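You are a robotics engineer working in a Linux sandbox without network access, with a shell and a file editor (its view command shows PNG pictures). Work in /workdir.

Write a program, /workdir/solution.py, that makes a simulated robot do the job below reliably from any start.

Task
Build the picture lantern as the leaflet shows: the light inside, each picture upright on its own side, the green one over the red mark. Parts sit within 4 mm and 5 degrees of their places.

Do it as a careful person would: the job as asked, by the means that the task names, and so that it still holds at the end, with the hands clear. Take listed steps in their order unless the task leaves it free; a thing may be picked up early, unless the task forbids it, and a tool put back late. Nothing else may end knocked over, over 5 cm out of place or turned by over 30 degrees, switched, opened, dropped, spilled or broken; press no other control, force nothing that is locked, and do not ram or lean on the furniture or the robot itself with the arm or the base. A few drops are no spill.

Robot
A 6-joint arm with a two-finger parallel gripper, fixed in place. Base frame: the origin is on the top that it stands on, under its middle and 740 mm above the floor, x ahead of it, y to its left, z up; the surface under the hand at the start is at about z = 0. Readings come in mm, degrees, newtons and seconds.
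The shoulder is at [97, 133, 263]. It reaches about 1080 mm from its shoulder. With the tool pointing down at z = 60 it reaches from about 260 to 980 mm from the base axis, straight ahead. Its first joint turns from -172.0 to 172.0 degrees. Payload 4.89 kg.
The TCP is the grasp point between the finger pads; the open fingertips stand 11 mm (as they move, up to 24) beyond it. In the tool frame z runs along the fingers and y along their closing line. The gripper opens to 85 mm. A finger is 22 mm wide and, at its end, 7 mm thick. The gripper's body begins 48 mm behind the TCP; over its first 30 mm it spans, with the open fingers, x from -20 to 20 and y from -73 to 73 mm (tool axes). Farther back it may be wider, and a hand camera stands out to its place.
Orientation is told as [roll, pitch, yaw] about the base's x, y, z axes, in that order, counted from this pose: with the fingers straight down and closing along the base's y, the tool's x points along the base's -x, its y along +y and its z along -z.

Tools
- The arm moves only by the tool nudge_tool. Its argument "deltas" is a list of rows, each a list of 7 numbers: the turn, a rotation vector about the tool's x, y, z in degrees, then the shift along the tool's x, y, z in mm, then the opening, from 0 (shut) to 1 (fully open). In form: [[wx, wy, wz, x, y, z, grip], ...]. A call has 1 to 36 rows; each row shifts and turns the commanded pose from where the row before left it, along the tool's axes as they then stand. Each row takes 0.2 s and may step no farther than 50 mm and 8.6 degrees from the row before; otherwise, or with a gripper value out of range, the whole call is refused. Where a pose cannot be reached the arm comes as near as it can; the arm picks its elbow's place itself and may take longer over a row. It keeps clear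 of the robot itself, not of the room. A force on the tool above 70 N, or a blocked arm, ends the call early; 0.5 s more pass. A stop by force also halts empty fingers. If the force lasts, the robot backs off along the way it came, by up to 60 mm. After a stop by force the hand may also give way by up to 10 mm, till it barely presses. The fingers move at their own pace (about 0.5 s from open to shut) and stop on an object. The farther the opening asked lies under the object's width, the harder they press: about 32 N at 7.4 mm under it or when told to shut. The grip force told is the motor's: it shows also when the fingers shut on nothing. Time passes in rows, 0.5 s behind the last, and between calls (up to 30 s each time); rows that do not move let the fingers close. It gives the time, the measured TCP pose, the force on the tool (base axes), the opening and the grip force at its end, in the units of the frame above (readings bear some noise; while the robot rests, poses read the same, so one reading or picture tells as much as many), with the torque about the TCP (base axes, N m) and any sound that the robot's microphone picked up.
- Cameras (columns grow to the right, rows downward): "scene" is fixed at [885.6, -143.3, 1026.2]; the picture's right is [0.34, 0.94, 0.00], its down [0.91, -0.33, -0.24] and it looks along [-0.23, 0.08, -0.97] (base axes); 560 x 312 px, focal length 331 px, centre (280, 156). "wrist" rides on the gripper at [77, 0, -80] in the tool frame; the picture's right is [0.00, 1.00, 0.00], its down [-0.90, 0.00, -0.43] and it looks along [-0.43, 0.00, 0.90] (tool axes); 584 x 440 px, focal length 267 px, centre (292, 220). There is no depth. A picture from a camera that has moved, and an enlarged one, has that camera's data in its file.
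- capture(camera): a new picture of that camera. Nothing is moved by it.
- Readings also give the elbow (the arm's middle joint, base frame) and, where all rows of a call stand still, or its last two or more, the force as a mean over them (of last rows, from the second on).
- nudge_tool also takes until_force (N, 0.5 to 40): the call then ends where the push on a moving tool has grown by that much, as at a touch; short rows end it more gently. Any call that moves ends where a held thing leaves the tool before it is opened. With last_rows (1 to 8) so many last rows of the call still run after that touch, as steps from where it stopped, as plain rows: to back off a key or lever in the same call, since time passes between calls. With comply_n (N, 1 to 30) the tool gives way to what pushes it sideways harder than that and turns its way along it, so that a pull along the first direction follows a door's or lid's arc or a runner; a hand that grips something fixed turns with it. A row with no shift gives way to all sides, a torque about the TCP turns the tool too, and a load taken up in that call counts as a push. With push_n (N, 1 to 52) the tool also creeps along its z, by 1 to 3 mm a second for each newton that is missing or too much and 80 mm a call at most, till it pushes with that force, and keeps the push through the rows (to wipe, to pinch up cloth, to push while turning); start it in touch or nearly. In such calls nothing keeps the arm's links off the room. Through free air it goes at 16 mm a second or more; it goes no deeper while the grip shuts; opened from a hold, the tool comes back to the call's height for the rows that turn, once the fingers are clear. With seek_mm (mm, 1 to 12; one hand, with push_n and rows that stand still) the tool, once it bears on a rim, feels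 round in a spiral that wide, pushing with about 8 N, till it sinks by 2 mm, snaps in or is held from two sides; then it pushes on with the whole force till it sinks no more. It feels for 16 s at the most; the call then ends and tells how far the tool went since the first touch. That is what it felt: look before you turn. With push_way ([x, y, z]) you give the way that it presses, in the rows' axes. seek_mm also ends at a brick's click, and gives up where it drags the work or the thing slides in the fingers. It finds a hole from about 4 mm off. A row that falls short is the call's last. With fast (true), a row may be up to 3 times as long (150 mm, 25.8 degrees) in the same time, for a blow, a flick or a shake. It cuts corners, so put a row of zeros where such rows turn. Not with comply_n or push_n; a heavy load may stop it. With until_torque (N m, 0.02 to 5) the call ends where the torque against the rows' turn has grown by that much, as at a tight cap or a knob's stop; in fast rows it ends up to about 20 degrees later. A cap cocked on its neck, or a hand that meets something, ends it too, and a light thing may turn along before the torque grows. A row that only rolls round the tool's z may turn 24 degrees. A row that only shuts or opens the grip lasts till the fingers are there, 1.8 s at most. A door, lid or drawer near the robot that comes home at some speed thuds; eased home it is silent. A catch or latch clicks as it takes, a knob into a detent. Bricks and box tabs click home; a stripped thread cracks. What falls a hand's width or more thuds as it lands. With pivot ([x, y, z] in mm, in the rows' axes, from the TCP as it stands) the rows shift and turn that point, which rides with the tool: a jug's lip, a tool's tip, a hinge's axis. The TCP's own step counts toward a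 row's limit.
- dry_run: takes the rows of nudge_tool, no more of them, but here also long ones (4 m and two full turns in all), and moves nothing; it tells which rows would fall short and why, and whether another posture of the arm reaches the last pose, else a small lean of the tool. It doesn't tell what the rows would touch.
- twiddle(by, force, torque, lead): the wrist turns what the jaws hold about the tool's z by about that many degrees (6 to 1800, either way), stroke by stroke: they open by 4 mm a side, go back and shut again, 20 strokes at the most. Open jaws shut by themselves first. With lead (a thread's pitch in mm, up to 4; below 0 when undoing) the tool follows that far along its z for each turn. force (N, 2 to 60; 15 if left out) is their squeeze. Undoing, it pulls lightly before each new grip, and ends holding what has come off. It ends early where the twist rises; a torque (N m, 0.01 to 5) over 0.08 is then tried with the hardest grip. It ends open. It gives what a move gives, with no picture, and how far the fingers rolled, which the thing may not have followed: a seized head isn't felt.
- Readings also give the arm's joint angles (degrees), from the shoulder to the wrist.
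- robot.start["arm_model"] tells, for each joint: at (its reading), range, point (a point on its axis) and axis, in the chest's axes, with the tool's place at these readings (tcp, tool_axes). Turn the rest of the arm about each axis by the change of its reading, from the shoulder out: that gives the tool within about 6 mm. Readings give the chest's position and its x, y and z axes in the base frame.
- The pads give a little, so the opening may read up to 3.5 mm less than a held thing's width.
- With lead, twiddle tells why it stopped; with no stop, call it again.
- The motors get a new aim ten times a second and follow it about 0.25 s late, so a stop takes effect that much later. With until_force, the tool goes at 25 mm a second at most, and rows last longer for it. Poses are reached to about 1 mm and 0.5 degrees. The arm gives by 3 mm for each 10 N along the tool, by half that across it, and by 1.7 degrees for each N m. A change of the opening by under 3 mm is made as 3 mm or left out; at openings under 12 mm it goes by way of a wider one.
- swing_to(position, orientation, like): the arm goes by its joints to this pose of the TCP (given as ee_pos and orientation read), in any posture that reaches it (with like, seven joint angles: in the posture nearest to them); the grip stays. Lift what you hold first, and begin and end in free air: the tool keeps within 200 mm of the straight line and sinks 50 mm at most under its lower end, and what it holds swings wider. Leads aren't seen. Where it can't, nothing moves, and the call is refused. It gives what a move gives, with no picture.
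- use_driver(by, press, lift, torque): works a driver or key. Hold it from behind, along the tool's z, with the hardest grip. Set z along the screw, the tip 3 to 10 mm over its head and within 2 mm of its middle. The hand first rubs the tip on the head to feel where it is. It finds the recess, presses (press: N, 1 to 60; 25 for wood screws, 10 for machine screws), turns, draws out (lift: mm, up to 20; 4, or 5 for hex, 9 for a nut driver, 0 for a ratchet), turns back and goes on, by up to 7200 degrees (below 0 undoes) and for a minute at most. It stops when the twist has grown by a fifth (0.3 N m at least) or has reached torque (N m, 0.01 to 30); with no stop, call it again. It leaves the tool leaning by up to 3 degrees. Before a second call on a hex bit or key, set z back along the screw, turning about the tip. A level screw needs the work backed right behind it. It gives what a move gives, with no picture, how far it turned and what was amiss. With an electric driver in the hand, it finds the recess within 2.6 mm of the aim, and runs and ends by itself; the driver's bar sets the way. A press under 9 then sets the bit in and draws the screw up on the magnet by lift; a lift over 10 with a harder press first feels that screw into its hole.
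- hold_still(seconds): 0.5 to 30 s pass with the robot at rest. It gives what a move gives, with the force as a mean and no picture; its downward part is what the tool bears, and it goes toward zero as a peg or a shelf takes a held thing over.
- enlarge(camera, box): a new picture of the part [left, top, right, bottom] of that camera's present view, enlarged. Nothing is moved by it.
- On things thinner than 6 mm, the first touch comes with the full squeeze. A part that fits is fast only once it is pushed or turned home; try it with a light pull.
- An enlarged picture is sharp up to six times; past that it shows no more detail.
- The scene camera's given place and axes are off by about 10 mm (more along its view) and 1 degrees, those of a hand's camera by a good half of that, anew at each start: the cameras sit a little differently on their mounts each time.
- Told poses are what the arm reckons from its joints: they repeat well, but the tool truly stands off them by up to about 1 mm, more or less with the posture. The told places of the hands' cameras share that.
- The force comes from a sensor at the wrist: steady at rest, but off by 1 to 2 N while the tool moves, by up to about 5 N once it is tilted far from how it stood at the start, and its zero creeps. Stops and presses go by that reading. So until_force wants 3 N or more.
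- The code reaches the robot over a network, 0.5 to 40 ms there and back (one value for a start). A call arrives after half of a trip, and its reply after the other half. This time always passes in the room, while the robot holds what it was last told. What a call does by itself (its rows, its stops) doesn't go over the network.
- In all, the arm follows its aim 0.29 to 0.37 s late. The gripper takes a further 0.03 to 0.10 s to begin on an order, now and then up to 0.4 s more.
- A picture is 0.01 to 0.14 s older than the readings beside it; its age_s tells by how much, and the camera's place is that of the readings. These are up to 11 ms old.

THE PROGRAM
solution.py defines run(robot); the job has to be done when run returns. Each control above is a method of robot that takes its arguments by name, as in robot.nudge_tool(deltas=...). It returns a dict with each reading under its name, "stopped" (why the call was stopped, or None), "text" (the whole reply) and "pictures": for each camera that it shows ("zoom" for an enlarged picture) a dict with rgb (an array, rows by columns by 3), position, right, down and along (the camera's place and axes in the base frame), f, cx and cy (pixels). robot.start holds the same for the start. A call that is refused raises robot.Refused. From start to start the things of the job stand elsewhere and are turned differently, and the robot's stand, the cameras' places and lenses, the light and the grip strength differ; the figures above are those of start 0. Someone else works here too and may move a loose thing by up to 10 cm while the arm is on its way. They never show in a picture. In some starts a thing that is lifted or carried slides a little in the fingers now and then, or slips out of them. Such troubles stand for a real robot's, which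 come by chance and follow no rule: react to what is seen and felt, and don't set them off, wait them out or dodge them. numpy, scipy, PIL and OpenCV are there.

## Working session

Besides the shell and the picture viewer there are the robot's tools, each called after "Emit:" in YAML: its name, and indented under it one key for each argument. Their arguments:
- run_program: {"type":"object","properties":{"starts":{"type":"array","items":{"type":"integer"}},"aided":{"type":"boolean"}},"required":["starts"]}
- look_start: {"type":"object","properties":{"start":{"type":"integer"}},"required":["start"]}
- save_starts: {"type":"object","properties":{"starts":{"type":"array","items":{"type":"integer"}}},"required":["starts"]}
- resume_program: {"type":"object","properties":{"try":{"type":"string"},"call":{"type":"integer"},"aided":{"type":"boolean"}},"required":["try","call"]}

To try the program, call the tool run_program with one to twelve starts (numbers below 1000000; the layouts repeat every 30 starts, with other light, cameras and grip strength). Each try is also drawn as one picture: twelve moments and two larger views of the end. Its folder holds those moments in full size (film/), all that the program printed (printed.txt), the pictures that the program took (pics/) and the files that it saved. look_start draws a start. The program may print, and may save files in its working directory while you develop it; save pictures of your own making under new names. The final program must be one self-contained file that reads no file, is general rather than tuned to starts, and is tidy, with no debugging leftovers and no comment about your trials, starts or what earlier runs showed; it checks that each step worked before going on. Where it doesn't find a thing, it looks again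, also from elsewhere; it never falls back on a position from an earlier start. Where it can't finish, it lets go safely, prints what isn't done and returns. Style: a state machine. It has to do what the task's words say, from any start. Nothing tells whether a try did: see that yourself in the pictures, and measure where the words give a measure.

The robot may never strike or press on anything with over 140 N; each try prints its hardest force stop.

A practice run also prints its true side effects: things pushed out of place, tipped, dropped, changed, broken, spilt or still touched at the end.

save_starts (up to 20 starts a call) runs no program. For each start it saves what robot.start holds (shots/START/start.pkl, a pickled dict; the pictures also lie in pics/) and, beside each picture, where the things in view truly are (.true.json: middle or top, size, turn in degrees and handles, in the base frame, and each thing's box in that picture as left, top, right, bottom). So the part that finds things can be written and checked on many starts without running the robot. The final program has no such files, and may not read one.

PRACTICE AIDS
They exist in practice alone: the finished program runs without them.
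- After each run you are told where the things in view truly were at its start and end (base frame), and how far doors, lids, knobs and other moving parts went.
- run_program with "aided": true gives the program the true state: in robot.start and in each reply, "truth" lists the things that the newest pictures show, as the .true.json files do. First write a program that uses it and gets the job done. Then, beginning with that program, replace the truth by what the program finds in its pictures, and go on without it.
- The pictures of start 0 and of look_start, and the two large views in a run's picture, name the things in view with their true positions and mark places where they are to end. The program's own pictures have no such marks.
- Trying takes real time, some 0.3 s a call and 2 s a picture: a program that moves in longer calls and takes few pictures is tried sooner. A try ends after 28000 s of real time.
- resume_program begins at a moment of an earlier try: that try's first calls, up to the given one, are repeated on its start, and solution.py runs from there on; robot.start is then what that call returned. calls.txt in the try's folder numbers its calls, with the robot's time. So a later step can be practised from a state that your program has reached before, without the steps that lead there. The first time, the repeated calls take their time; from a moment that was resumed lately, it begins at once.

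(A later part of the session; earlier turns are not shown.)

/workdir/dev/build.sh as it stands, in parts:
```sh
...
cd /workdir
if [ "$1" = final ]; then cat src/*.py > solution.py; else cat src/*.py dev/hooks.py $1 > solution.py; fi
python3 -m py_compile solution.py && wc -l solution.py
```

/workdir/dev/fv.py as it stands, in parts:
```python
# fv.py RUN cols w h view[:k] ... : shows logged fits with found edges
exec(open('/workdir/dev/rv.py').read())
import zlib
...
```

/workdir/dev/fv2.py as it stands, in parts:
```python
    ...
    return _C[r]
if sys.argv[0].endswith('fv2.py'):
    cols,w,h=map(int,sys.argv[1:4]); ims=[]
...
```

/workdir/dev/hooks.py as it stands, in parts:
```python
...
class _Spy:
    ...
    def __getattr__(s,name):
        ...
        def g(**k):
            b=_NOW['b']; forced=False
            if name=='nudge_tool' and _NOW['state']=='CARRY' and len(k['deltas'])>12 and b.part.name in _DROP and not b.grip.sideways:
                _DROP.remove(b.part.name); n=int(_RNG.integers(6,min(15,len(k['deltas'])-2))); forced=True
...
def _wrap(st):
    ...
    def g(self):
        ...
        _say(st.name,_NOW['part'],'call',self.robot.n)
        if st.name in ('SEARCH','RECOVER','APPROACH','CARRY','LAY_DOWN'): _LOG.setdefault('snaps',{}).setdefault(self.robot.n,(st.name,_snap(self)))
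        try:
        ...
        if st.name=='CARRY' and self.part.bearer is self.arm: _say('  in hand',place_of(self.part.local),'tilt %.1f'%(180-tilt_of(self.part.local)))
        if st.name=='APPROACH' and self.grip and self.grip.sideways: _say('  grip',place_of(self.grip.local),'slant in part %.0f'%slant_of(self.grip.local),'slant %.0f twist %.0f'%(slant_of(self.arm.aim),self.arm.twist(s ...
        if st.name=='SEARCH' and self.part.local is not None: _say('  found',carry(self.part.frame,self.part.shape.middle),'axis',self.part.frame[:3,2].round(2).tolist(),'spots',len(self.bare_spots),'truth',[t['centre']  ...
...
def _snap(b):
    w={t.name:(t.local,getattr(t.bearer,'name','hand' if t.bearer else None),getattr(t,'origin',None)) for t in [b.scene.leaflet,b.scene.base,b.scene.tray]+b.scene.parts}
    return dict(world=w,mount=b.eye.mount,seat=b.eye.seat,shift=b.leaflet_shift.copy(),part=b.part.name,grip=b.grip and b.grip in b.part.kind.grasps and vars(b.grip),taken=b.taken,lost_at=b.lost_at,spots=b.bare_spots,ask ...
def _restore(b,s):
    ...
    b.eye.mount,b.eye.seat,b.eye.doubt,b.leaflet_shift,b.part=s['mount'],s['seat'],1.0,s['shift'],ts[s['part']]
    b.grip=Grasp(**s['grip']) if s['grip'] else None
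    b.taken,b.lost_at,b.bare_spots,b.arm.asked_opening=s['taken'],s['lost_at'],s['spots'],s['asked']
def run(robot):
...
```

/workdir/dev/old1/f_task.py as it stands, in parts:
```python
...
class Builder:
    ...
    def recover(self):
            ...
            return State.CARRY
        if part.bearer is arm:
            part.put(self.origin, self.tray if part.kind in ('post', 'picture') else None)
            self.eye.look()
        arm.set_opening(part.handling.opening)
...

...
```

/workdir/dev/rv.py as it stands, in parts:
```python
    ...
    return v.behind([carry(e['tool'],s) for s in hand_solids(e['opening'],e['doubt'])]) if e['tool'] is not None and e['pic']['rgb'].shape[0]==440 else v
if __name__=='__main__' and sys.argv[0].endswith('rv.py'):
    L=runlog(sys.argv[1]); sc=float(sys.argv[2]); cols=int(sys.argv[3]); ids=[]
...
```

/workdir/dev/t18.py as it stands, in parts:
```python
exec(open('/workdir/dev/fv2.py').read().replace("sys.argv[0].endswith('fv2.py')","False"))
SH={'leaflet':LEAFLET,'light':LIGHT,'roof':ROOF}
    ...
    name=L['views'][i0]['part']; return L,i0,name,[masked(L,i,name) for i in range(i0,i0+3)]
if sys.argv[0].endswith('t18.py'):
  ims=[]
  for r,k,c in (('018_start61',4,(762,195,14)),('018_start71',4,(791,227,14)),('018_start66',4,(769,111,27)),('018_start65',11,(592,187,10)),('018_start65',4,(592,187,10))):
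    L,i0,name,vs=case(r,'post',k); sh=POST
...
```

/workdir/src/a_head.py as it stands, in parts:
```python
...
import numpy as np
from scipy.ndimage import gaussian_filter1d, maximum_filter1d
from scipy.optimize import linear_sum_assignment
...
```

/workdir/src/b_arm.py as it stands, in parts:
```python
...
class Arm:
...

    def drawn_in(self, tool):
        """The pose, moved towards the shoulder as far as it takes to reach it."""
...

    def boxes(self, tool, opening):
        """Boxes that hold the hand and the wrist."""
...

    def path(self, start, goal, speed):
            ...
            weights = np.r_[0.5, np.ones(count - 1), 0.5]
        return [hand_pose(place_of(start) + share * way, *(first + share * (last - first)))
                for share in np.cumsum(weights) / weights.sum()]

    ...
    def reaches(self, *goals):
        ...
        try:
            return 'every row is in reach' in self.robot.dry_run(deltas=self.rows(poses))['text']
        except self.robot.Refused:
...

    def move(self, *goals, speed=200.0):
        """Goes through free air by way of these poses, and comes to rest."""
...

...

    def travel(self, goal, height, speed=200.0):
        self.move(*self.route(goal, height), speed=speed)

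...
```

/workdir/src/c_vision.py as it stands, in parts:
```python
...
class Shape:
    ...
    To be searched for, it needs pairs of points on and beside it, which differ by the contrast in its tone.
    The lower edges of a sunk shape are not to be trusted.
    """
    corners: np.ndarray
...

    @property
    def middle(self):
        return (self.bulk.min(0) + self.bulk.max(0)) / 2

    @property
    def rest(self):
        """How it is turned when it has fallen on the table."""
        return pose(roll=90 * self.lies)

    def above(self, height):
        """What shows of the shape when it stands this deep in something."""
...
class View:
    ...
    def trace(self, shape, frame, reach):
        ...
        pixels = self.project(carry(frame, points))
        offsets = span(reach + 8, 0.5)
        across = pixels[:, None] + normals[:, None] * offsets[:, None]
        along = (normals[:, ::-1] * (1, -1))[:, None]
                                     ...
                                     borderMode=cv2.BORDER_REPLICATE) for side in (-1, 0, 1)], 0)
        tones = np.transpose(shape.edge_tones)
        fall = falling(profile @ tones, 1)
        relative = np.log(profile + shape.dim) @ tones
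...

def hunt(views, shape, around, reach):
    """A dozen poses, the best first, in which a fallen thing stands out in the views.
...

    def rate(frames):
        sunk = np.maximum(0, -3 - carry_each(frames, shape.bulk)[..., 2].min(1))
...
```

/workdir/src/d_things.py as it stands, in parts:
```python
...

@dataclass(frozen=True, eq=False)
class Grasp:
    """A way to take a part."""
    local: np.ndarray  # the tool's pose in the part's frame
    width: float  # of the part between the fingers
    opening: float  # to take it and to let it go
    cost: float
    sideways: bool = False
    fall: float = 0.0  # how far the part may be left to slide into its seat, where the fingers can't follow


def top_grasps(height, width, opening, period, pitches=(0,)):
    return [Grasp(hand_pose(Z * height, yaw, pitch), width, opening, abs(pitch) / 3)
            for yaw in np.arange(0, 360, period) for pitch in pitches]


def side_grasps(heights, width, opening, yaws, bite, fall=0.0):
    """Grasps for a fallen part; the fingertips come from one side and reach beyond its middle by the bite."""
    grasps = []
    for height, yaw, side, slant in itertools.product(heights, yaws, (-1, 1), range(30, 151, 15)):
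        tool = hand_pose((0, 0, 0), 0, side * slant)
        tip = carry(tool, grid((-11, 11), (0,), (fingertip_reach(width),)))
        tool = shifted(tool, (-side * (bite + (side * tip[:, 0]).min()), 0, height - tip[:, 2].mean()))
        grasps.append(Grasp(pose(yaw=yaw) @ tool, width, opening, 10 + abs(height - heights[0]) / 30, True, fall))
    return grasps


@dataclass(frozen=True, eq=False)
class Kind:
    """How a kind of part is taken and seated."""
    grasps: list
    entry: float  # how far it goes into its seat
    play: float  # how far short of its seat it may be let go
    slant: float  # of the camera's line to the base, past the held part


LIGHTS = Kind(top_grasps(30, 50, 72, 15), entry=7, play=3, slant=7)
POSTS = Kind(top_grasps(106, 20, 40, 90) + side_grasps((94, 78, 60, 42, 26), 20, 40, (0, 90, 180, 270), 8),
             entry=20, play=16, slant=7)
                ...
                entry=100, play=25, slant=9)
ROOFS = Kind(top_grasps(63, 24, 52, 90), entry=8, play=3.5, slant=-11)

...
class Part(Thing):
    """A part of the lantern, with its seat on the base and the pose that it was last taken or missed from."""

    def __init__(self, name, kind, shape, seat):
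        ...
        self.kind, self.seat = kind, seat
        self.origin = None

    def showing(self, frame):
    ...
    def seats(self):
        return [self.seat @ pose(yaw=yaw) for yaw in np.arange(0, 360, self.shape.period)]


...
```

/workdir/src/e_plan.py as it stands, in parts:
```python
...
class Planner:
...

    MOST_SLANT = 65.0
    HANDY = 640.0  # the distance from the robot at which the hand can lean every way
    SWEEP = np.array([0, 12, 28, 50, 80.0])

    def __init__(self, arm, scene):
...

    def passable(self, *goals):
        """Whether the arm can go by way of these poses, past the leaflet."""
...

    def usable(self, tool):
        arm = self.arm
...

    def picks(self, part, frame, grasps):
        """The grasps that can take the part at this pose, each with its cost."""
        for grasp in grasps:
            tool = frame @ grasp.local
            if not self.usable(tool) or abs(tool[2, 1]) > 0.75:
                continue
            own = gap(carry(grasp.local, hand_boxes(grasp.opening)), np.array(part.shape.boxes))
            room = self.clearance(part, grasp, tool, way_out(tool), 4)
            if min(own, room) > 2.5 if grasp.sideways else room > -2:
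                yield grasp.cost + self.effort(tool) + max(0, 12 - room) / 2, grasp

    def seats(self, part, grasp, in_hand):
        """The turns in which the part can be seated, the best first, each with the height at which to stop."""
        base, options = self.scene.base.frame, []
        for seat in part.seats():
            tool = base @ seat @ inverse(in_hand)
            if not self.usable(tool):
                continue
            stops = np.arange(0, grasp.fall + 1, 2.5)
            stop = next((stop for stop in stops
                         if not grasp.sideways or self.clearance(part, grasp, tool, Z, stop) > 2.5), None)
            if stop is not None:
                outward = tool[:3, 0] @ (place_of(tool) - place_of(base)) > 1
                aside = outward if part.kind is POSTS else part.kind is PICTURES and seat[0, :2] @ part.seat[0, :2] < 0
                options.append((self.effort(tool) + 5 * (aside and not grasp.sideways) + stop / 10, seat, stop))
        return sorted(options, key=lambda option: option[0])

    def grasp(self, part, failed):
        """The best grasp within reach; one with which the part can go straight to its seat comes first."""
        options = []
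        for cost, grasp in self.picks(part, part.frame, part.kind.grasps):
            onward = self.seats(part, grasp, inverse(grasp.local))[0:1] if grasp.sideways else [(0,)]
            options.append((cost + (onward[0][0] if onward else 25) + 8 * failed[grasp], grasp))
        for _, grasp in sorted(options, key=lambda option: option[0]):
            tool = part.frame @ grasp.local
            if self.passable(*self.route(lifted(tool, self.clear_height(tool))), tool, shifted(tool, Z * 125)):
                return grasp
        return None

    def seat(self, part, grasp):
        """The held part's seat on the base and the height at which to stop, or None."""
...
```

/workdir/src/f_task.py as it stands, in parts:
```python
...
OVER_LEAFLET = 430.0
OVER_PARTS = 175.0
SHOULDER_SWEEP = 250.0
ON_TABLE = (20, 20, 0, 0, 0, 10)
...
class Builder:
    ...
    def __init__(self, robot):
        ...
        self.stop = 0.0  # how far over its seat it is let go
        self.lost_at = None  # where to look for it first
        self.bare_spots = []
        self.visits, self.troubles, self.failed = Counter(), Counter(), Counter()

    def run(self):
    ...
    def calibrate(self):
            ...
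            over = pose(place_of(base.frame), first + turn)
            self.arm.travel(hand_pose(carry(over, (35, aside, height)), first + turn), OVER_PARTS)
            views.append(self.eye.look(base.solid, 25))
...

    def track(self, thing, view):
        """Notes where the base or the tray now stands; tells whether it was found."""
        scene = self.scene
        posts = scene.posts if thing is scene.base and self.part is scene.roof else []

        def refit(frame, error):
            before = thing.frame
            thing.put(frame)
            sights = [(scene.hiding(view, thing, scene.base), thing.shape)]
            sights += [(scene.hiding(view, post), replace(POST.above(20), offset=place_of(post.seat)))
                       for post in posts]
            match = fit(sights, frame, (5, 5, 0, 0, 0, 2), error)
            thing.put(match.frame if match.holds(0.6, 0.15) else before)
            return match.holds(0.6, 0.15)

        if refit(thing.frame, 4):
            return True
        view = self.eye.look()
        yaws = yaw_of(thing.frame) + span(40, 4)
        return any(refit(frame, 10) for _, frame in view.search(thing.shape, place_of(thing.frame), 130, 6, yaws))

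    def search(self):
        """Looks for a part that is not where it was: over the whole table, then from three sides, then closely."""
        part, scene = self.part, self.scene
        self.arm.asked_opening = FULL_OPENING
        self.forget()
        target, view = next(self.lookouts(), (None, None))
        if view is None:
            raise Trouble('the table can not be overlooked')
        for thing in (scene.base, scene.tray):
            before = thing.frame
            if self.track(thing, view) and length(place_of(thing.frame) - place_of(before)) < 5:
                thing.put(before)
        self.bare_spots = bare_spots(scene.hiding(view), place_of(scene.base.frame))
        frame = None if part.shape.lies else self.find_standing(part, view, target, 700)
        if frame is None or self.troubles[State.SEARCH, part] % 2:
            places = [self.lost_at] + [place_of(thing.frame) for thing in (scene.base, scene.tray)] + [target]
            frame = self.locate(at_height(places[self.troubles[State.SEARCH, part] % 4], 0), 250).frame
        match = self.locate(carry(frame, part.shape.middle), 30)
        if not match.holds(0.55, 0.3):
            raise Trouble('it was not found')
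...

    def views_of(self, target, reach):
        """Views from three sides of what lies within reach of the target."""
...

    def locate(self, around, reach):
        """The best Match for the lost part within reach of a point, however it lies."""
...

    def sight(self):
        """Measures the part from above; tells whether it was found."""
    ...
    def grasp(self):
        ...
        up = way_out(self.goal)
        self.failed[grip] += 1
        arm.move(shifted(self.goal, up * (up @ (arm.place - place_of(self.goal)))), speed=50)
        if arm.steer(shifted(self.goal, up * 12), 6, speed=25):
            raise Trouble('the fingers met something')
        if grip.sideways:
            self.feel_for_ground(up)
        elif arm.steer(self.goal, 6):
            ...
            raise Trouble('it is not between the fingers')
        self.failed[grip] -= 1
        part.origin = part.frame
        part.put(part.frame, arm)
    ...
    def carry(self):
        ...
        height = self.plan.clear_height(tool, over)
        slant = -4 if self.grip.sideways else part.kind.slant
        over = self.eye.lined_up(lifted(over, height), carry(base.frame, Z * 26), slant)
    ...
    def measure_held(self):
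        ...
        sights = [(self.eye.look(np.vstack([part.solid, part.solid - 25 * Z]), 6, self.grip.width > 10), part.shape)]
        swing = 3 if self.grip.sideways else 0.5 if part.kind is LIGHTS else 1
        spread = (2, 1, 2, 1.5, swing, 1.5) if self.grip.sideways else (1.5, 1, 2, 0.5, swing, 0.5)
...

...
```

```bash
cd /workdir && cat > dev/harness.py <<'E'
exec(open('/workdir/dev/fv2.py').read().replace("sys.argv[0].endswith('fv2.py')","False"))
class Fake:
    class Refused(Exception): pass
    def __init__(s,start): s.start=start
    def dry_run(s,deltas): return dict(text='every row is in reach')
def builder(run,call):
    L=RL(run); st,s=L['snaps'][call]; s0=pickle.load(open('/workdir/shots/0/start.pkl','rb')); s0.update(s['start']); s0.setdefault('stopped',None)
    b=Builder(Fake(s0)); ts={t.name:t for t in [b.scene.leaflet,b.scene.base,b.scene.tray]+b.scene.parts}; ts['hand']=b.arm
    for n,(l,br,o) in s['world'].items(): ts[n].local,ts[n].bearer,ts[n].origin=l,ts.get(br),o
    b.eye.mount,b.eye.seat,b.eye.doubt,b.part=s['mount'],s['seat'],1.0,ts[s['part']]; b.bare_spots=s['spots']; b.taken=s['taken']
    if s['grip']: b.grip=min(b.part.kind.grasps,key=lambda g:np.abs(g.local-s['grip']['local']).sum())
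    for l in open('/workdir/runs/%s/trace.txt'%run):
        if l.startswith('  #') and int(l[3:].split()[0])<=call:
            a=[np.array(x.split(']')[0].split(),float) for x in l.split('[')[1:3]]; b.arm.pose=b.arm.aim=hand_pose(a[0],a[1][2],a[1][1],a[1][0])
    return b
E
cat > dev/t19.py <<'E'
exec(open('/workdir/dev/harness.py').read())
b=builder('018_start67',217); P=b.plan; part=b.part
for c,seat,stop in P.seats(part,b.grip,part.local):
    tool=b.scene.base.frame@seat@inverse(part.local); r=P.route(tool); arm=b.arm
    poses=[step for start, goal in zip([arm.aim]+r, r) for step in arm.path(start, goal, 300)]
    print(c,stop,place_of(tool),arm.angles(tool),[round(arm.twist(t)) for t in r],[round(gap(arm.boxes(t,40),carry(b.scene.leaflet.frame,LEAFLET.boxes))) for t in poses])
for seat in part.seats():
    tool=b.scene.base.frame@seat@inverse(part.local); print(b.arm.angles(tool),b.arm.twist(tool),b.arm.overreach(tool),[round(P.clearance(part,b.grip,tool,Z,s),1) for s in range(0,80,10)])
E
python3 dev/t19.py; awk '/^CARRY blue picture call 217/{f=1} f' runs/018_start67/trace.txt | head -4 | cut -c1-250
```

```text
4.192615573737869 32.5 [539.59  99.99 109.41] [-14.42 -30.15  -0.  ] [6, 12, 12] [20, 20, 20, 20, 20, 20, 20, 20, 20, 20, 20, 20, 20, 20, 20, 20, 20, 20, 20, 20, 5, -6]
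[165.58 -30.15  -0.  ] 173.24163078842028 -271.5731207126446 [np.float64(-10.8), np.float64(-10.8), np.float64(-7.9), np.float64(0.7), np.float64(9.3), np.float64(18.0), np.float64(20.0), np.float64(20.0)]
[-14.42 -30.15  -0.  ] 12.036205137786665 -534.5125190169013 [np.float64(-10.8), np.float64(-10.8), np.float64(-7.9), np.float64(0.7), np.float64(9.3), np.float64(18.0), np.float64(20.0), np.float64(20.0)]
CARRY blue picture call 217
  in hand [28.4  0.  80. ] tilt 30.1
LAY_DOWN blue picture call 217
  #219 10 rows  [ 666.2 -133.1  172. ] [  0.2  59.8 -11.1] F [-0.3  4.  -1.9] op 78.0 t 368  
```

```bash
cd /workdir && python3 - <<'E'
def sub(p,pairs):
    s=open(p).read()
    for a,b in pairs:
        if isinstance(a,tuple):
            i=s.index(a[0]); j=s.index(a[1],i) if a[1] else len(s); s=s[:i]+b+s[j:]
        else:
            assert s.count(a)==1,(p,a,s.count(a)); s=s.replace(a,b)
    open(p,'w').write(s)
open('dev/sub.py','w').write('''def sub(p,pairs):
    s=open(p).read()
    for a,b in pairs:
        if isinstance(a,tuple):
            i=s.index(a[0]); j=s.index(a[1],i) if a[1] else len(s); s=s[:i]+b+s[j:]
        else:
            assert s.count(a)==1,(p,a,s.count(a)); s=s.replace(a,b)
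    open(p,'w').write(s)
''')
sub('src/b_arm.py',[
(('    def drawn_in(','    def boxes('),'''    def drawn_in(self, tool, leeway=0.0):
        """The pose, moved towards the shoulder as far as it takes to reach it."""
        return shifted(tool, -heading(self.swing(tool)) * max(0, self.overreach(tool) - leeway))

'''),
('''        return [hand_pose(place_of(start) + share * way, *(first + share * (last - first)))
''','''        leeway = max(0, self.overreach(start), self.overreach(goal)) + 1
        return [self.drawn_in(hand_pose(place_of(start) + share * way, *(first + share * (last - first))), leeway)
'''),
('def move(self, *goals, speed=200.0)','def move(self, *goals, speed=180.0)'),
('def travel(self, goal, height, speed=200.0)','def travel(self, goal, height, speed=180.0)'),
])
sub('src/c_vision.py',[
('''    The lower edges of a sunk shape are not to be trusted.
''','''    The lower edges of a sunk shape are not to be trusted. A grooved one is alike at both ends.
'''),
('''    def above(self, height):''','''    @property
    def twins(self):
        """The turns after which it is as before."""
        turns = [pose(yaw=yaw) for yaw in np.arange(0, 360, self.period)]
        return turns + [pose(2 * self.middle, roll=180) @ turn for turn in turns if self.grooved]

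    def above(self, height):'''),
(('def hunt(','    def rate('),'''def hunt(views, shape, around, reach, rise):
    """A dozen poses, the best first, in which a fallen thing stands out in the views.

    They are bred from random poses within reach of a point, with their lowest corner up to rise above it.
    """
    random = np.random.default_rng(0)
    count = int((20000 + 2 * reach ** 2) * rise / 30)
    middle = pose(shape.middle)
    radius, side, lean, yaw, tilt, lift = random.random((6, count))
    zero = np.zeros(count)
    places = reach * np.sqrt(radius) * [np.cos(2 * np.pi * side), np.sin(2 * np.pi * side)]
    tilts = 95 * tilt ** (3 - 2 * lift) * [np.cos(2 * np.pi * lean), np.sin(2 * np.pi * lean)]
    frames = (pose(around) @ screws(np.c_[places.T, zero, zero, zero, 360 * yaw])
              @ screws(np.c_[zero, zero, zero, tilts.T, zero]) @ shape.rest @ inverse(middle))
    frames[:, 2, 3] += around[2] + rise * lift ** 2 - carry_each(frames, shape.bulk)[..., 2].min(1)

'''),
])
sub('src/d_things.py',[
(('@dataclass(frozen=True, eq=False)\nclass Grasp','@dataclass(frozen=True, eq=False)\nclass Kind'),'''@dataclass(frozen=True, eq=False)
class Grasp:
    """A way to take a part."""
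    local: np.ndarray  # the tool's pose in the part's frame
    width: float  # of the part between the fingers
    opening: float  # to take it and to let it go
    cost: float
    makeshift: bool = False  # meant for a fallen part
    grounded: bool = False  # the fingertips go down to what the part lies on


def top_grasps(height, width, opening, period, pitches=(0,), cost=0.0):
    return [Grasp(hand_pose(Z * height, yaw, pitch), width, opening, cost + abs(pitch) / 3)
            for yaw in np.arange(0, 360, period) for pitch in pitches]


def side_grasps(heights, width, opening, yaws, bites):
    """Grasps whose fingertips come from one side and reach beyond the part's middle by the bite."""
    grasps = []
    for height, yaw, side, slant, bite in itertools.product(heights, yaws, (-1, 1), range(30, 151, 15), bites):
        tool = hand_pose((0, 0, 0), 0, side * slant)
        tip = carry(tool, grid((-11, 11), (0,), (fingertip_reach(width),)))
        tool = shifted(tool, (-side * (bite + (side * tip[:, 0]).min()), 0, height - tip[:, 2].mean()))
        cost = 10 + abs(height - heights[0]) / 30 + abs(bite - bites[0])
        grasps.append(Grasp(pose(yaw=yaw) @ tool, width, opening, cost, makeshift=True, grounded=True))
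    return grasps


def rim_grasps():
    """Grasps that take a picture by its faces, anywhere near its rim."""
    tips = [tip for tip in grid((-28, 0, 28), (0,), (11, 45, 79)) if length(tip - 45 * Z) > 0]
    return [Grasp(pose(tip) @ hand_pose((0, 0, 0), yaw, pitch) @ pose(-fingertip_reach(3) * Z), 3, 16, 12, True)
            for tip in tips for yaw in (0, 180) for pitch in range(0, 360, 30)]


'''),
('''    slant: float  # of the camera's line to the base, past the held part
''','''    slant: float  # of the camera's line to the base, past the held part
    fall: float = 0.0  # how far it may be left to slide down its seat, where a makeshift grasp can't follow
'''),
(('POSTS = Kind(','ROOFS = Kind('),'''POSTS = Kind(top_grasps(106, 20, 40, 90) + side_grasps((98, 114, 82, 60, 38, 22, 6), 20, 34, (0, 90, 180, 270), (8, 2)),
             entry=20, play=16, slant=7)
PICTURES = Kind(top_grasps(81, 3, 16, 180, (0, 10, -10, 20, -20, 40, -40)) + top_grasps(96, 3, 16, 180, (0, 15, -15), 4)
                + side_grasps((69, 75, *range(63, 8, -6)), 78, FULL_OPENING, (90, 270), (0.5,)) + rim_grasps(),
                entry=100, play=25, slant=9, fall=55)
'''),
('''    """A part of the lantern, with its seat on the base and the pose that it was last taken or missed from."""
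''','''    """A part of the lantern, with its seat on the base."""
'''),
('''        self.origin = None
''','''        self.origin = None  # the pose that it was last taken or missed from
        self.lost_at = None  # where to look for it first
'''),
('''        return [self.seat @ pose(yaw=yaw) for yaw in np.arange(0, 360, self.shape.period)]
''','''        return [self.seat @ twin for twin in self.shape.twins]
'''),
])
sub('src/e_plan.py',[
(('    def passable(','    def usable('),'''    def hover(self, tool):
        """The pose from which the hand goes straight down to this one."""
        return shifted(tool, way_out(tool) * max(self.HOVER - tool[2, 3], 55))

    def passable(self, *goals):
        """Whether the arm can go by way of these poses, past the leaflet."""
        arm, leaflet = self.arm, self.scene.leaflet
        poses = [step for start, goal in zip((arm.aim,) + goals, goals) for step in arm.path(start, goal, 300)]
        boxes = np.vstack([arm.boxes(tool, 40) for tool in poses])
        return gap(boxes, carry(leaflet.frame, LEAFLET.boxes)) > 2 and arm.reaches(*goals)

'''),
('''    MOST_SLANT = 65.0
''','''    MOST_SLANT = 65.0
    HOVER = 175.0
    MARGIN = 2.0
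'''),
(('    def picks(',None),'''    def picks(self, part, frame, grasps):
        """The grasps that can take the part at this pose, each with its cost."""
        for grasp in grasps:
            tool = frame @ grasp.local
            if not self.usable(tool) or abs(tool[2, 1]) > 0.75:
                continue
            own = gap(carry(grasp.local, hand_boxes(grasp.opening)), np.array(part.shape.boxes))
            room = self.clearance(part, grasp, tool, way_out(tool), 4 * grasp.grounded)
            if min(own, room) > self.MARGIN if grasp.makeshift else room > -2:
                yield grasp.cost + self.effort(tool) + max(0, 12 - room) / 2, grasp

    def stop(self, part, grasp, tool):
        """How far over this pose the hand has to stop so as to touch nothing."""
        stop = 0.0
        while grasp.makeshift and stop <= part.kind.fall:
            lack = self.MARGIN - self.clearance(part, grasp, tool, Z, stop)
            if lack < 0:
                break
            stop += max(lack, 2.5)
        return stop

    def seats(self, part, grasp, in_hand):
        """The turns in which the part can be seated, the best first, each with its cost and the height to stop at."""
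        base, options = self.scene.base.frame, []
        for seat in part.seats():
            tool = base @ seat @ inverse(in_hand)
            stop = self.stop(part, grasp, tool) if self.usable(tool) else np.inf
            if stop <= part.kind.fall:
                outward = tool[:3, 0] @ (place_of(tool) - place_of(base)) > 1
                aside = outward if part.kind is POSTS else part.kind is PICTURES and seat[0, :2] @ part.seat[0, :2] < 0
                options.append((self.effort(tool) + 5 * (aside and not grasp.makeshift) + stop / 10, seat, stop))
        return sorted(options, key=lambda option: option[0])

    def way_to_seat(self, seat, stop, in_hand):
        tool = shifted(self.scene.base.frame @ seat @ inverse(in_hand), Z * stop)
        return [shifted(tool, Z * (120 - stop)), tool]

    def grasp(self, part, failed):
        """The best grasp within reach; one with which the part can go straight to its seat comes first."""
        options = []
        for cost, grasp in self.picks(part, part.frame, part.kind.grasps):
            cost += sum(8 / (1 + length(unscrew(inverse(other.local) @ grasp.local)) / 20) for other in failed)
            options.append((cost + 25 * grasp.makeshift, grasp, []))
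            in_hand = inverse(grasp.local)
            for more, seat, stop in self.seats(part, grasp, in_hand) if grasp.makeshift else ():
                options.append((cost + more, grasp, self.way_to_seat(seat, stop, in_hand)))
        for _, grasp, onward in sorted(options, key=lambda option: option[0]):
            tool = part.frame @ grasp.local
            if self.passable(*self.route(self.hover(tool)), tool, self.arm.drawn_in(shifted(tool, Z * 125)), *onward):
                return grasp
        return None

    def seat(self, part, grasp):
        """The held part's seat on the base and the height at which to stop, or None."""
        for _, seat, stop in self.seats(part, grasp, part.local):
            over, tool = self.way_to_seat(seat, stop, part.local)
            if self.passable(*self.route(over), tool):
                return seat, stop
        return None

    def resting_place(self, part, grasp, spots):
        """Where to lay the held part down so that it can then be taken to its seat: its pose and the tool's.

        A picture held by its faces is only tipped, so that it falls flat when it is let go.
        """
        onward = [each for each in part.kind.grasps if each.grounded and self.seats(part, each, inverse(each.local))]
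        options = []
        for spot, turn, twin in itertools.product(spots, span(150, 30), part.shape.twins):
            frame = pose(spot, bearing(spot) + 90 + turn) @ part.shape.rest @ pose(-part.shape.middle) @ twin
            frame = shifted(frame, -Z * carry(frame, part.shape.bulk)[:, 2].min())
            tool = frame @ inverse(part.local)
            if not grasp.grounded:
                tool = tool @ pose(roll=45 * np.sign(tool[2, 1]))
                corners = carry(tool @ part.local, part.shape.bulk)
                lowest = corners[:, 2].argmin()
                tool = shifted(tool, at_height(carry(frame, part.shape.bulk[lowest]), 0) - corners[lowest])
            if self.usable(tool):
                far = length(spot - self.arm.place) + 2 * abs(length(spot) - self.HANDY)
                options.append((self.effort(tool) + abs(turn) / 60 + far / 100, frame, tool))
        for _, frame, tool in sorted(options, key=lambda option: option[0]):
            if (self.clearance(part, grasp, tool, Z, 15) > 5 and any(self.picks(part, frame, onward))
                    and self.passable(*self.route(tool))):
                return frame, tool
        raise Trouble('there is no room to lay it down')
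'''),
])
sub('src/f_task.py',[
('''OVER_PARTS = 175.0
''',''),
("first + turn), OVER_PARTS)","first + turn), self.plan.HOVER)"),
('''        self.lost_at = None  # where to look for it first
        self.bare_spots = []
        self.visits, self.troubles, self.failed = Counter(), Counter(), Counter()
''','''        self.failed = []  # grasps that did not get hold of it
        self.bare_spots = []
        self.visits, self.troubles = Counter(), Counter()
'''),
(('    def track(','    def views_of('),'''    def track(self, thing, view):
        """Notes where the base or the tray now stands; tells whether it was found."""
        scene = self.scene
        posts = scene.posts if thing is scene.base and self.part.kind in (PICTURES, ROOFS) else []

        def refit(frame, error, support):
            before = thing.frame
            thing.put(frame)
            sights = [(scene.hiding(view, thing, scene.base), thing.shape)]
            sights += [(scene.hiding(view, post), replace(POST.above(20), offset=place_of(post.seat)))
                       for post in posts]
            match = fit(sights, frame, (5, 5, 0, 0, 0, 2), error)
            thing.put(match.frame if match.holds(support, 0.15) else before)
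            return match.holds(support, 0.15)

        if refit(thing.frame, 4, 0.55):
            return True
        view = self.eye.look()
        found = view.search(thing.shape, place_of(thing.frame), 130, 6, yaw_of(thing.frame) + span(40, 4))
        return any(refit(frame, 10, 0.7) for _, frame in found)

    def search(self):
        """Looks for a part that is not where it was: over the whole table, then from three sides, then closely."""
        part, scene = self.part, self.scene
        self.arm.asked_opening = FULL_OPENING
        self.forget()
        target, view = next(self.lookouts(), (None, None))
        if view is None:
            raise Trouble('the table can not be overlooked')
        for thing in (scene.base, scene.tray):
            before = thing.frame
            if self.track(thing, view) and length(place_of(thing.frame) - place_of(before)) < 5:
                thing.put(before)
        self.bare_spots = bare_spots(scene.hiding(view), place_of(scene.base.frame))
        frame = None if part.shape.lies else self.find_standing(part, view, target, 700)
        misses = self.troubles[State.SEARCH, part]
        if frame is None or misses % 2:
            areas = [(part.lost_at, 250, 30), (place_of(scene.base.frame), 100, 130),
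                     (place_of(part.origin), 250, 30), (target, 300, 30)]
            around, reach, rise = areas[misses % len(areas)]
            frame = self.locate(at_height(around, 0), reach, rise).frame
        foot = max(0, carry(frame, part.shape.bulk)[:, 2].min() - 15)
        match = self.locate(at_height(carry(frame, part.shape.middle), foot), 30, 30, frame)
        if not match.holds(0.45 if part.kind is POSTS else 0.55, 0.3):
            raise Trouble('it was not found')
        if scene.sits(part, match.frame):
            part.put(scene.base.frame @ part.seat, scene.base)
            return State.CHOOSE
        part.put(max((match.frame @ twin for twin in part.shape.twins), key=lambda frame: frame[2, 2]))
        return State.APPROACH

    def forget(self):
        """Gives up the part's pose, and notes where to look for it."""
        part = self.part
        if part.local is not None:
            if part.bearer is not self.arm:
                part.origin = part.frame
            back = place_of(part.origin) - place_of(part.frame)
            part.lost_at = place_of(part.frame) + back * 50 / max(length(back[:2]), 100)
            part.put(None)

'''),
(('    def locate(','    def sight('),'''    def locate(self, around, reach, rise, *guesses):
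        """The best Match for the lost part within reach of a point and up to rise above it, however it lies."""
        part, views = self.part, self.views_of(around, reach)

        def refined(guess):
            match = fit([(view, part.showing(guess)) for view in views], guess,
                        (4, 4, 4, 4, 4, 15 if part.kind is POSTS else 4), 5, pivot=guess @ pose(part.shape.middle))
            score = standing_out(views, part.shape, match.frame[None])[0]
            return replace(match, merit=match.merit + score, support=match.support * (score > 0.25))

        guesses = [*guesses, *hunt(views, part.shape, around, reach, rise)]
        if part.kind is POSTS:
            guesses = [guess @ pose(yaw=roll) for guess in guesses for roll in (0, 30, 60)]
        return best(map(refined, guesses + [part.origin, self.scene.base.frame @ part.seat]))

    # ---- one part after another

    def setbacks(self, part):
        return sum(self.troubles[state, part] for state in (State.SEARCH, State.APPROACH, State.GRASP))

    def choose(self):
        """Turns to the next part. One that can't be got at waits until the others of its kind are out of the way."""
        left = [part for part in self.scene.parts if part.bearer is not self.scene.base]
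        if not left:
            return State.RETURN_LEAFLET
        part = min((part for part in left if part.kind is left[0].kind), key=lambda part: self.setbacks(part) // 4)
        if part is not self.part:
            self.part, self.failed = part, []
        known = part.bearer is self.scene.tray or (part.local is not None and not self.setbacks(part))
        return State.APPROACH if known else State.SEARCH

    def approach(self):
        """Brings the open hand right over the part, looking again after each move."""
        part, arm = self.part, self.arm
        self.grip = self.plan.grasp(part, self.failed)
        if self.grip is None:
            raise Trouble('there is no way to take it')
        arm.asked_opening = self.grip.opening
        arm.move(*self.plan.route(self.plan.hover(part.frame @ self.grip.local)))
        up = way_out(arm.aim)
        for _ in range(3):
            if not self.sight():
                return State.SEARCH
            self.goal = part.frame @ self.grip.local
            way = arm.place - place_of(self.goal)
            if length(np.cross(way, up)) > 8 or length(unscrew(inverse(arm.pose) @ self.goal)[3:]) > 6:
                return State.APPROACH
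            if way @ up < 100:
                return State.GRASP
            if arm.steer(shifted(self.goal, up * 60), 8, speed=50):
                self.failed.append(self.grip)
                raise Trouble('the hand met something on its way down')
        raise Trouble('the hand did not get over it')

'''),
("        self.failed[grip] += 1\n","        self.failed.append(grip)\n"),
("        self.failed[grip] -= 1\n","        self.failed.pop()\n"),
("        if grip.sideways:\n            self.feel_for_ground","        if grip.grounded:\n            self.feel_for_ground"),
("slant = -4 if self.grip.sideways","slant = -4 if self.grip.makeshift"),
(("        swing = 3 if self.grip.sideways","        matches = [fit("),'''        swing = 0.5 if part.kind is LIGHTS else 1
        spread = (2, 1, 2, 1.5, 3, 1.5) if self.grip.makeshift else (1.5, 1, 2, 0.5, swing, 0.5)
'''),
("        foot, entry = place_of(part.local), part.kind.entry\n","        seat, entry = self.scene.base.frame @ part.seat, part.kind.entry\n        foot = place_of(inverse(self.goal) @ seat)\n"),
("        slid = length(foot) - length(place_of(self.taken))\n","        slid = length(place_of(part.local) - place_of(self.taken))\n"),
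("        part.put(self.goal @ part.local)\n","        part.put(seat)\n"),
("        if self.grip.sideways:\n            arm.move(hand_pose","        if self.grip.makeshift:\n            arm.move(hand_pose"),
("self.set_down(self.plan.resting_place(","self.set_down(*self.plan.resting_place("),
('''    def set_down(self, frame):
        part, arm = self.part, self.arm
        goal = frame @ inverse(part.local)
        arm.move(*self.plan.route(lifted(goal, self.plan.clear_height(goal))), speed=150)
''','''    def set_down(self, frame, goal):
        """Lowers the tool to the goal and lets go, which leaves the part at this pose."""
        part, arm = self.part, self.arm
        arm.move(*self.plan.route(lifted(goal, self.plan.clear_height(goal))), speed=150)
'''),
('''        if part.bearer is not self.scene.tray:
            self.forget()
''','''        if part.bearer is arm:
            self.forget()
'''),
("self.set_down(part.origin)","self.set_down(part.origin, part.origin @ inverse(part.local))"),
])
sub('dev/hooks.py',[
("and not b.grip.sideways","and not b.grip.makeshift"),("self.grip.sideways: _say","self.grip.makeshift: _say"),
("getattr(t,'origin',None))","getattr(t,'origin',None),getattr(t,'lost_at',None))"),("lost_at=b.lost_at,",""),
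("for n,(l,br,o) in s['world'].items(): ts[n].local,ts[n].bearer,ts[n].origin=l,ts.get(br),o","for n,(l,br,o,*la) in s['world'].items(): ts[n].local,ts[n].bearer,ts[n].origin,ts[n].lost_at=l,ts.get(br),o,la[0] if la else s['lost_at']"),
("b.grip=Grasp(**s['grip']) if s['grip'] else None","b.grip=min(b.part.kind.grasps,key=lambda g:np.abs(g.local-s['grip']['local']).sum()) if s['grip'] else None"),
("b.taken,b.lost_at,b.bare_spots,b.arm.asked_opening=s['taken'],s['lost_at'],s['spots'],s['asked']","b.taken,b.bare_spots,b.arm.asked_opening=s['taken'],s['spots'],s['asked']"),
])
sub('dev/harness.py',[("for n,(l,br,o) in","for n,(l,br,o,*_) in")])
E
grep -n sideways src/*.py; dev/build.sh
cat > dev/t19.py <<'E'
exec(open('/workdir/dev/harness.py').read())
exec(open('/workdir/dev/t18.py').read().split('\n',1)[1].split("if sys.argv")[0])
def show(b):
    t=time.time(); P=b.plan; part=b.part; pk=sorted(P.picks(part,part.frame,part.kind.grasps),key=lambda x:x[0]); g=P.grasp(part,[])
    print('   picks',len(pk),'grounded',sum(x[1].grounded for x in pk),'%.1fs'%(time.time()-t),end=' ')
    if g is None: print('NONE'); return
    tool=part.frame@g.local; seats=P.seats(part,g,inverse(g.local))
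    print('grip',place_of(g.local),'in part %.0f'%slant_of(g.local),'grounded',g.grounded,'angles',b.arm.angles(tool),'room %.1f'%P.clearance(part,g,tool,way_out(tool),4*g.grounded),'stops',[round(s[2]) for s in seats],end=' ')
    if not seats:
        b.arm.pose=b.arm.aim=tool; part.put(part.frame,b.arm); t=time.time(); f,tl=P.resting_place(part,g,b.bare_spots); print('lay',place_of(tl),b.arm.angles(tl),'%.1fs'%(time.time()-t),end='')
    print()
if __name__=='__main__' and sys.argv[0].endswith('t19.py'):
  for r,c in (('018_start61',(762,195,14)),('018_start71',(791,227,14)),('018_start66',(769,111,27))):
    L,i0,name,vs=case(r,'post',4); b=builder(r,[k for k,v in L['snaps'].items() if v[0] in('SEARCH','RECOVER') and v[1]['spots']][0]); b.views_of=lambda *a: vs
    m=b.locate(at_height(c,0)+(4,3,0),30,30); print(r,carry(m.frame,POST.middle)-c,m.support); b.part.put(m.frame); show(b)
  for r,part,k in (('018_start62','blue',1),('018_start63','blue',1),('018_start65','blue',1),('018_start67','blue',1),('018_start67','blue',2),('018_start70','green',1)):
    L=RL(r); call=[k for k,v in L['snaps'].items() if v[0]=='APPROACH' and v[1]['part'].startswith(part) and v[1]['world'][v[1]['part']][1] is None][k-1]
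    b=builder(r,call); print(r,call,carry(b.part.frame,PANEL.middle),b.part.frame[:3,2],b.part.frame[:3,1]); show(b)
E
python3 dev/t19.py
```

```text
src/b_arm.py:46:        self.sideways = (points[-1] - points[0]) @ axes[1]
src/b_arm.py:70:        return bearing(wrist) - np.degrees(np.arcsin(min(1.0, self.sideways / length(wrist[:2]))))
src/b_arm.py:92:        forearm = carry(self.wrist(tool), (self.WRIST_OFFSET, -self.sideways, 0)) - self.shoulder
src/b_arm.py:101:        joints = [block(55, 55, -55, 55), grid((45, 155), (-self.sideways - 50, 55), (-55, 55))]
1754 solution.py
018_start61 [ 0.07 -1.41  0.49] 0.5290515699523053
   picks 3 grounded 3 0.8s grip [ 0.   24.42 25.92] in part 120 grounded True angles [ 84.98 -29.79  10.73] room 3.0 stops [0, 0] 
018_start71 [-1.33 -1.35  0.36] 0.7136136462407647
   picks 78 grounded 78 0.8s grip [ 0.   16.86  4.92] in part 135 grounded True angles [132.59 -45.15  -0.39] room 6.2 stops [0, 0, 0, 0] Traceback (most recent call last):
  File "/workdir/dev/t19.py", line 14, in <module>
    L,i0,name,vs=case(r,'post',4); b=builder(r,[k for k,v in L['snaps'].items() if v[0] in('SEARCH','RECOVER') and v[1]['spots']][0]); b.views_of=lambda *a: vs
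                                               ~~~~~~~~~~~~~~~~~~~~~~~~~~~~~~~~~~~~~~~~~~~~~~~~~~~~~~~~~~~~~~~~~~~~~~~~~~~~~~~~~~^^^
IndexError: list index out of range
```

```bash
cd /workdir && grep -o "spots [0-9]*" runs/018*/trace.txt | awk -F'[/: ]' '{a[$2]=a[$2]" "$NF} END{for(k in a) print k,a[k]}' | sort; cat > dev/t15.py <<'E'
exec(open('/workdir/dev/rv.py').read().replace("sys.argv[0].endswith('rv.py')","False"))
ims=[]
for r in ['018_start%d'%s for s in (66,68,62)]:
    L=runlog(r); i=next(i for i,v in enumerate(L['views']) if v['state']=='SEARCH'); W=L['views'][i]['world']
    v=vw(L,i).behind([carry(W['leaflet'][0],LEAFLET.bulk)])
    sp=bare_spots(v,place_of(W['base'][0])); im=draw(v,[],1,True)
    for p in sp: cv2.circle(im,tuple(int(x) for x in v.project(p)),2,(255,0,0) if 450<length(p)<790 else (0,0,255),-1)
    ims.append(fitto(im[:280],500,377)); print(r,len(sp), np.sort(v.colours(place_of(W['base'][0]) + circle(115, 0)) @ GREY))
save(ims,3)
E
python3 dev/t15.py
```

```text
018_start60  50 51 43 42 38 41
018_start62  61 49
018_start63  52 46 47 46
018_start64  15 15 19 19
018_start65  34 27 26 27
018_start66  48 52 46
018_start67  26 22 16 17
018_start68  39 34
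018_start69  47 43 47 47
018_start70  35 38 31 28 30
018_start66 60 [-0.56 -0.54 -0.53 -0.51 -0.5  -0.49 -0.48 -0.48 -0.47 -0.47 -0.47 -0.46 -0.46 -0.46 -0.45 -0.45 -0.44 -0.44 -0.44 -0.44 -0.43 -0.43 -0.43 -0.42 -0.42 -0.42 -0.42 -0.42 -0.42 -0.42 -0.42 -0.41 -0.41
 -0.41 -0.41 -0.37]
018_start68 47 [-0.61 -0.59 -0.55 -0.53 -0.52 -0.52 -0.51 -0.5  -0.5  -0.49 -0.49 -0.49 -0.49 -0.48 -0.47 -0.47 -0.46 -0.46 -0.45 -0.45 -0.45 -0.44 -0.44 -0.43 -0.43 -0.42 -0.42 -0.42 -0.41 -0.41 -0.41 -0.4  -0.4
 -0.4  -0.4  -0.32]
018_start62 64 [-0.56 -0.53 -0.53 -0.52 -0.52 -0.52 -0.52 -0.52 -0.51 -0.51 -0.51 -0.5  -0.5  -0.5  -0.49 -0.49 -0.48 -0.48 -0.48 -0.48 -0.47 -0.47 -0.47 -0.46 -0.46 -0.46 -0.46 -0.46 -0.45 -0.45 -0.45 -0.44 -0.44
 -0.44 -0.44 -0.43]
```

View /workdir/dev/m.png

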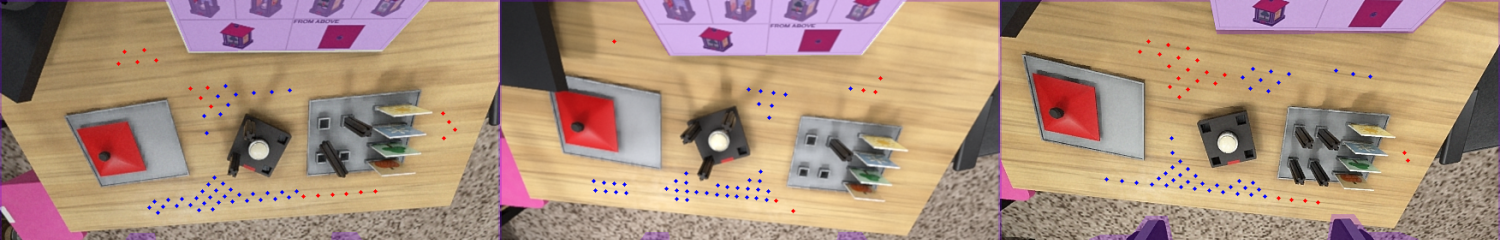

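```bash
cd /workdir && sed -i "s/if v\[0\] in('SEARCH','RECOVER') and v\[1\]\['spots'\]/if v[1]['spots']/" dev/t19.py && python3 dev/t19.py
```

```text
018_start61 [ 0.07 -1.41  0.49] 0.5290515699523053
   picks 3 grounded 3 0.8s grip [ 0.   24.42 25.92] in part 120 grounded True angles [ 84.98 -29.79  10.73] room 3.0 stops [0, 0] 
018_start71 [-1.33 -1.35  0.36] 0.7136136462407647
   picks 78 grounded 78 0.8s grip [ 0.   16.86  4.92] in part 135 grounded True angles [132.59 -45.15  -0.39] room 6.2 stops [0, 0, 0, 0] 
018_start66 [ 0.74 -1.69 -6.05] 0.534668510749723
   picks 11 grounded 11 0.3s grip [  0.    16.86 131.08] in part 45 grounded True angles [-14.39 -38.27   3.54] room 4.3 stops [0, 0, 0, 0] 
018_start62 238 [804.41 227.15  38.4 ] [-0.67 -0.75  0.03] [-0.6   0.56  0.57]
   picks 0 grounded 0 0.2s NONE
018_start63 206 [832.64 255.76  38.59] [ 0.66  0.75 -0.01] [-0.61  0.55  0.57]
   picks 0 grounded 0 0.1s NONE
018_start65 257 [774.99 237.78  18.98] [ 0.63 -0.71  0.31] [-0.21  0.23  0.95]
   picks 0 grounded 0 0.5s NONE
018_start67 188 [852.22 351.84  20.18] [ 0.65  0.76 -0.01] [0.01 0.01 1.  ]
   picks 14 grounded 14 0.4s grip [ 0.   15.58 11.45] in part 105 grounded True angles [ 49.51 -14.44  -0.05] room 4.5 stops [] lay [595.12 -90.09  17.08] [ -8.61 -15.    -0.  ] 0.6s
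018_start67 206 [628.36 -95.15   1.5 ] [ 0.99 -0.15  0.  ] [-0.  0.  1.]
   picks 108 grounded 108 0.5s grip [ 0.   15.88 86.87] in part 30 grounded True angles [-8.61 60.   -0.  ] room 5.0 stops [30] 
018_start70 341 [962.37 355.06  11.99] [ 0.75  0.63 -0.22] [0.17 0.14 0.98]
   picks 38 grounded 38 0.2s grip [ 0.   16.87 62.15] in part 120 grounded True angles [ 39.85 -17.31   0.02] room 12.3 stops [] lay [620.59 218.8   18.37] [ 48.67 -30.    -0.  ] 1.3s
```

```bash
cd /workdir && cp src/c_vision.py /tmp/c_old.py && python3 - <<'E'
exec(open('dev/sub.py').read())
sub('src/a_head.py',[("import gaussian_filter1d, maximum_filter1d","import gaussian_filter1d, grey_closing, maximum_filter1d")])
sub('src/c_vision.py',[
("        offsets = span(reach + 8, 0.5)\n","        groove = 6 * self.scale_at(frame @ pose(shape.middle + shape.offset)) * shape.grooved\n        offsets = span(reach + 8 + groove, 0.5)\n"),
("        tones = np.transpose(shape.edge_tones)\n","        profile = grey_closing(profile, (1, 1 + 2 * int(groove), 1))\n        tones = np.transpose(shape.edge_tones)\n"),
])
E
python3 dev/t18.py
cat > dev/t20.py <<'E'
# refits logged post fits with the present code
exec(open('/workdir/dev/fv2.py').read().replace("sys.argv[0].endswith('fv2.py')","False"))
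import collections
D=collections.defaultdict(list)
for r in ['018_start%d'%s for s in (60,62,63,64,65,69)]:
    L=runlog(r)
    for f in L['fits']:
        e=L['views'][f['view']]
        if f['shape']=='POST' and e['state'] in('APPROACH','CARRY','CHECK'):
            ss=[(v,POST.above(20) if sh.sunk else POST) for v,sh in sights_of(L,f)]
            m=fit(ss,f['guess'],f['spread'],f['error'],f['pivot']); top=Z*110
            D[e['state']].append([f['support'],m.support,length(carry(m.frame,top)-carry(f['frame'],top)),length(carry(m.frame,0*top)-carry(f['frame'],0*top))])
for k,v in D.items(): v=np.array(v); print(k,len(v),'min',v.min(0),'med',np.median(v,0),'max',v.max(0))
E
python3 dev/t20.py
```

```text
APPROACH 34 min [0.55 0.47 0.   0.02] med [0.88 0.86 0.04 0.09] max [0.96 0.95 0.51 0.61]
CARRY 26 min [0.82 0.8  0.04 0.48] med [0.91 0.88 0.25 0.9 ] max [0.98 0.95 0.44 1.31]
CHECK 24 min [0.72 0.72 0.02 0.03] med [0.85 0.84 0.11 0.23] max [0.97 0.97 0.52 0.54]Traceback (most recent call last):
  File "/workdir/dev/t18.py", line 13, in <module>
    t=time.time(); fr=hunt(vs,sh,at_height(c,0)+(5,-4,0),30); mid=pose(sh.middle)
                      ~~~~^^^^^^^^^^^^^^^^^^^^^^^^^^^^^^^^^^
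TypeError: hunt() missing 1 required positional argument: 'rise'
```

```bash
cd /workdir && sed -i 's/+(5,-4,0),30)/+(5,-4,0),30,30)/' dev/t18.py && python3 dev/t18.py; cat >> dev/t20.py <<'E'
print('in hand: old foot, new foot')
for r in ['018_start%d'%s for s in (60,62,63,64,65,69)]:
    L=runlog(r); o=[]
    for f in L['fits']:
        e=L['views'][f['view']]
        if f['shape']=='POST' and e['state']=='CARRY' and tilt_of(f['frame'])<5:
            m=fit([(v,POST) for v,sh in sights_of(L,f)],f['guess'],f['spread'],f['error'],f['pivot'])
            o.append(np.r_[place_of(inverse(e['tool'])@f['frame']),place_of(inverse(e['tool'])@m.frame),place_of(inverse(e['tool'])@f['guess'])])
    print(r,np.mean(o,0))
E
python3 dev/t20.py | tail -7
```

```text
018_start61 hunt [-3.64 -0.97  2.84] fit [ 0.7  -1.4   0.76] roll 88 sup 0.62 [0.42 0.34 0.24 0.25 0.25 0.4  0.4  0.41 0.24 0.23 0.34 0.43] 3.0s
018_start71 hunt [-4.03 -1.65 -3.27] fit [-1.35 -1.33  0.26] roll 90 sup 0.56 [0.22 0.46 0.27 0.29 0.45 0.23 0.22 0.46 0.27 0.29 0.45 0.23] 3.0s
018_start66 hunt [ 1.49 -1.36  2.64] fit [ 1.44 -0.17  0.43] roll 56 sup 0.71 [0.22 0.34 0.5  0.5  0.5  0.34 0.23 0.44 0.49 0.5  0.5  0.45] 2.8s
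018_start65 hunt [-1.66  2.54  3.27] fit [-0.07 -1.16  0.04] roll 90 sup 0.88 [0.68 0.54 0.66 0.64 0.34 0.3  0.68 0.45 0.65 0.5  0.66 0.32] 2.9s
018_start65 hunt [0.05 3.44 4.31] fit [-0.18 -1.2   0.43] roll 0 sup 0.87 [0.66 0.27 0.66 0.5  0.66 0.55 0.65 0.55 0.31 0.49 0.64 0.67] 3.0s
in hand: old foot, new foot
018_start60 [ -1.11   0.51 105.82  -0.22   0.53 105.99   0.2   -0.   105.87]
018_start62 [ -1.18   0.06 106.86  -0.35   0.07 107.07   0.08   0.   106.22]
018_start63 [ -0.47   0.58 106.52   0.36   0.63 106.69   0.1    0.   106.32]
018_start64 [ -1.31  -0.14 105.43  -0.42  -0.11 105.51  -0.07   0.   105.68]
018_start65 [ -2.03   0.42 106.13  -1.03   0.2  106.06  -0.07   0.   106.15]
018_start69 [  0.19   0.61 107.09   1.1    0.6  107.12   0.1   -0.   107.14]
```

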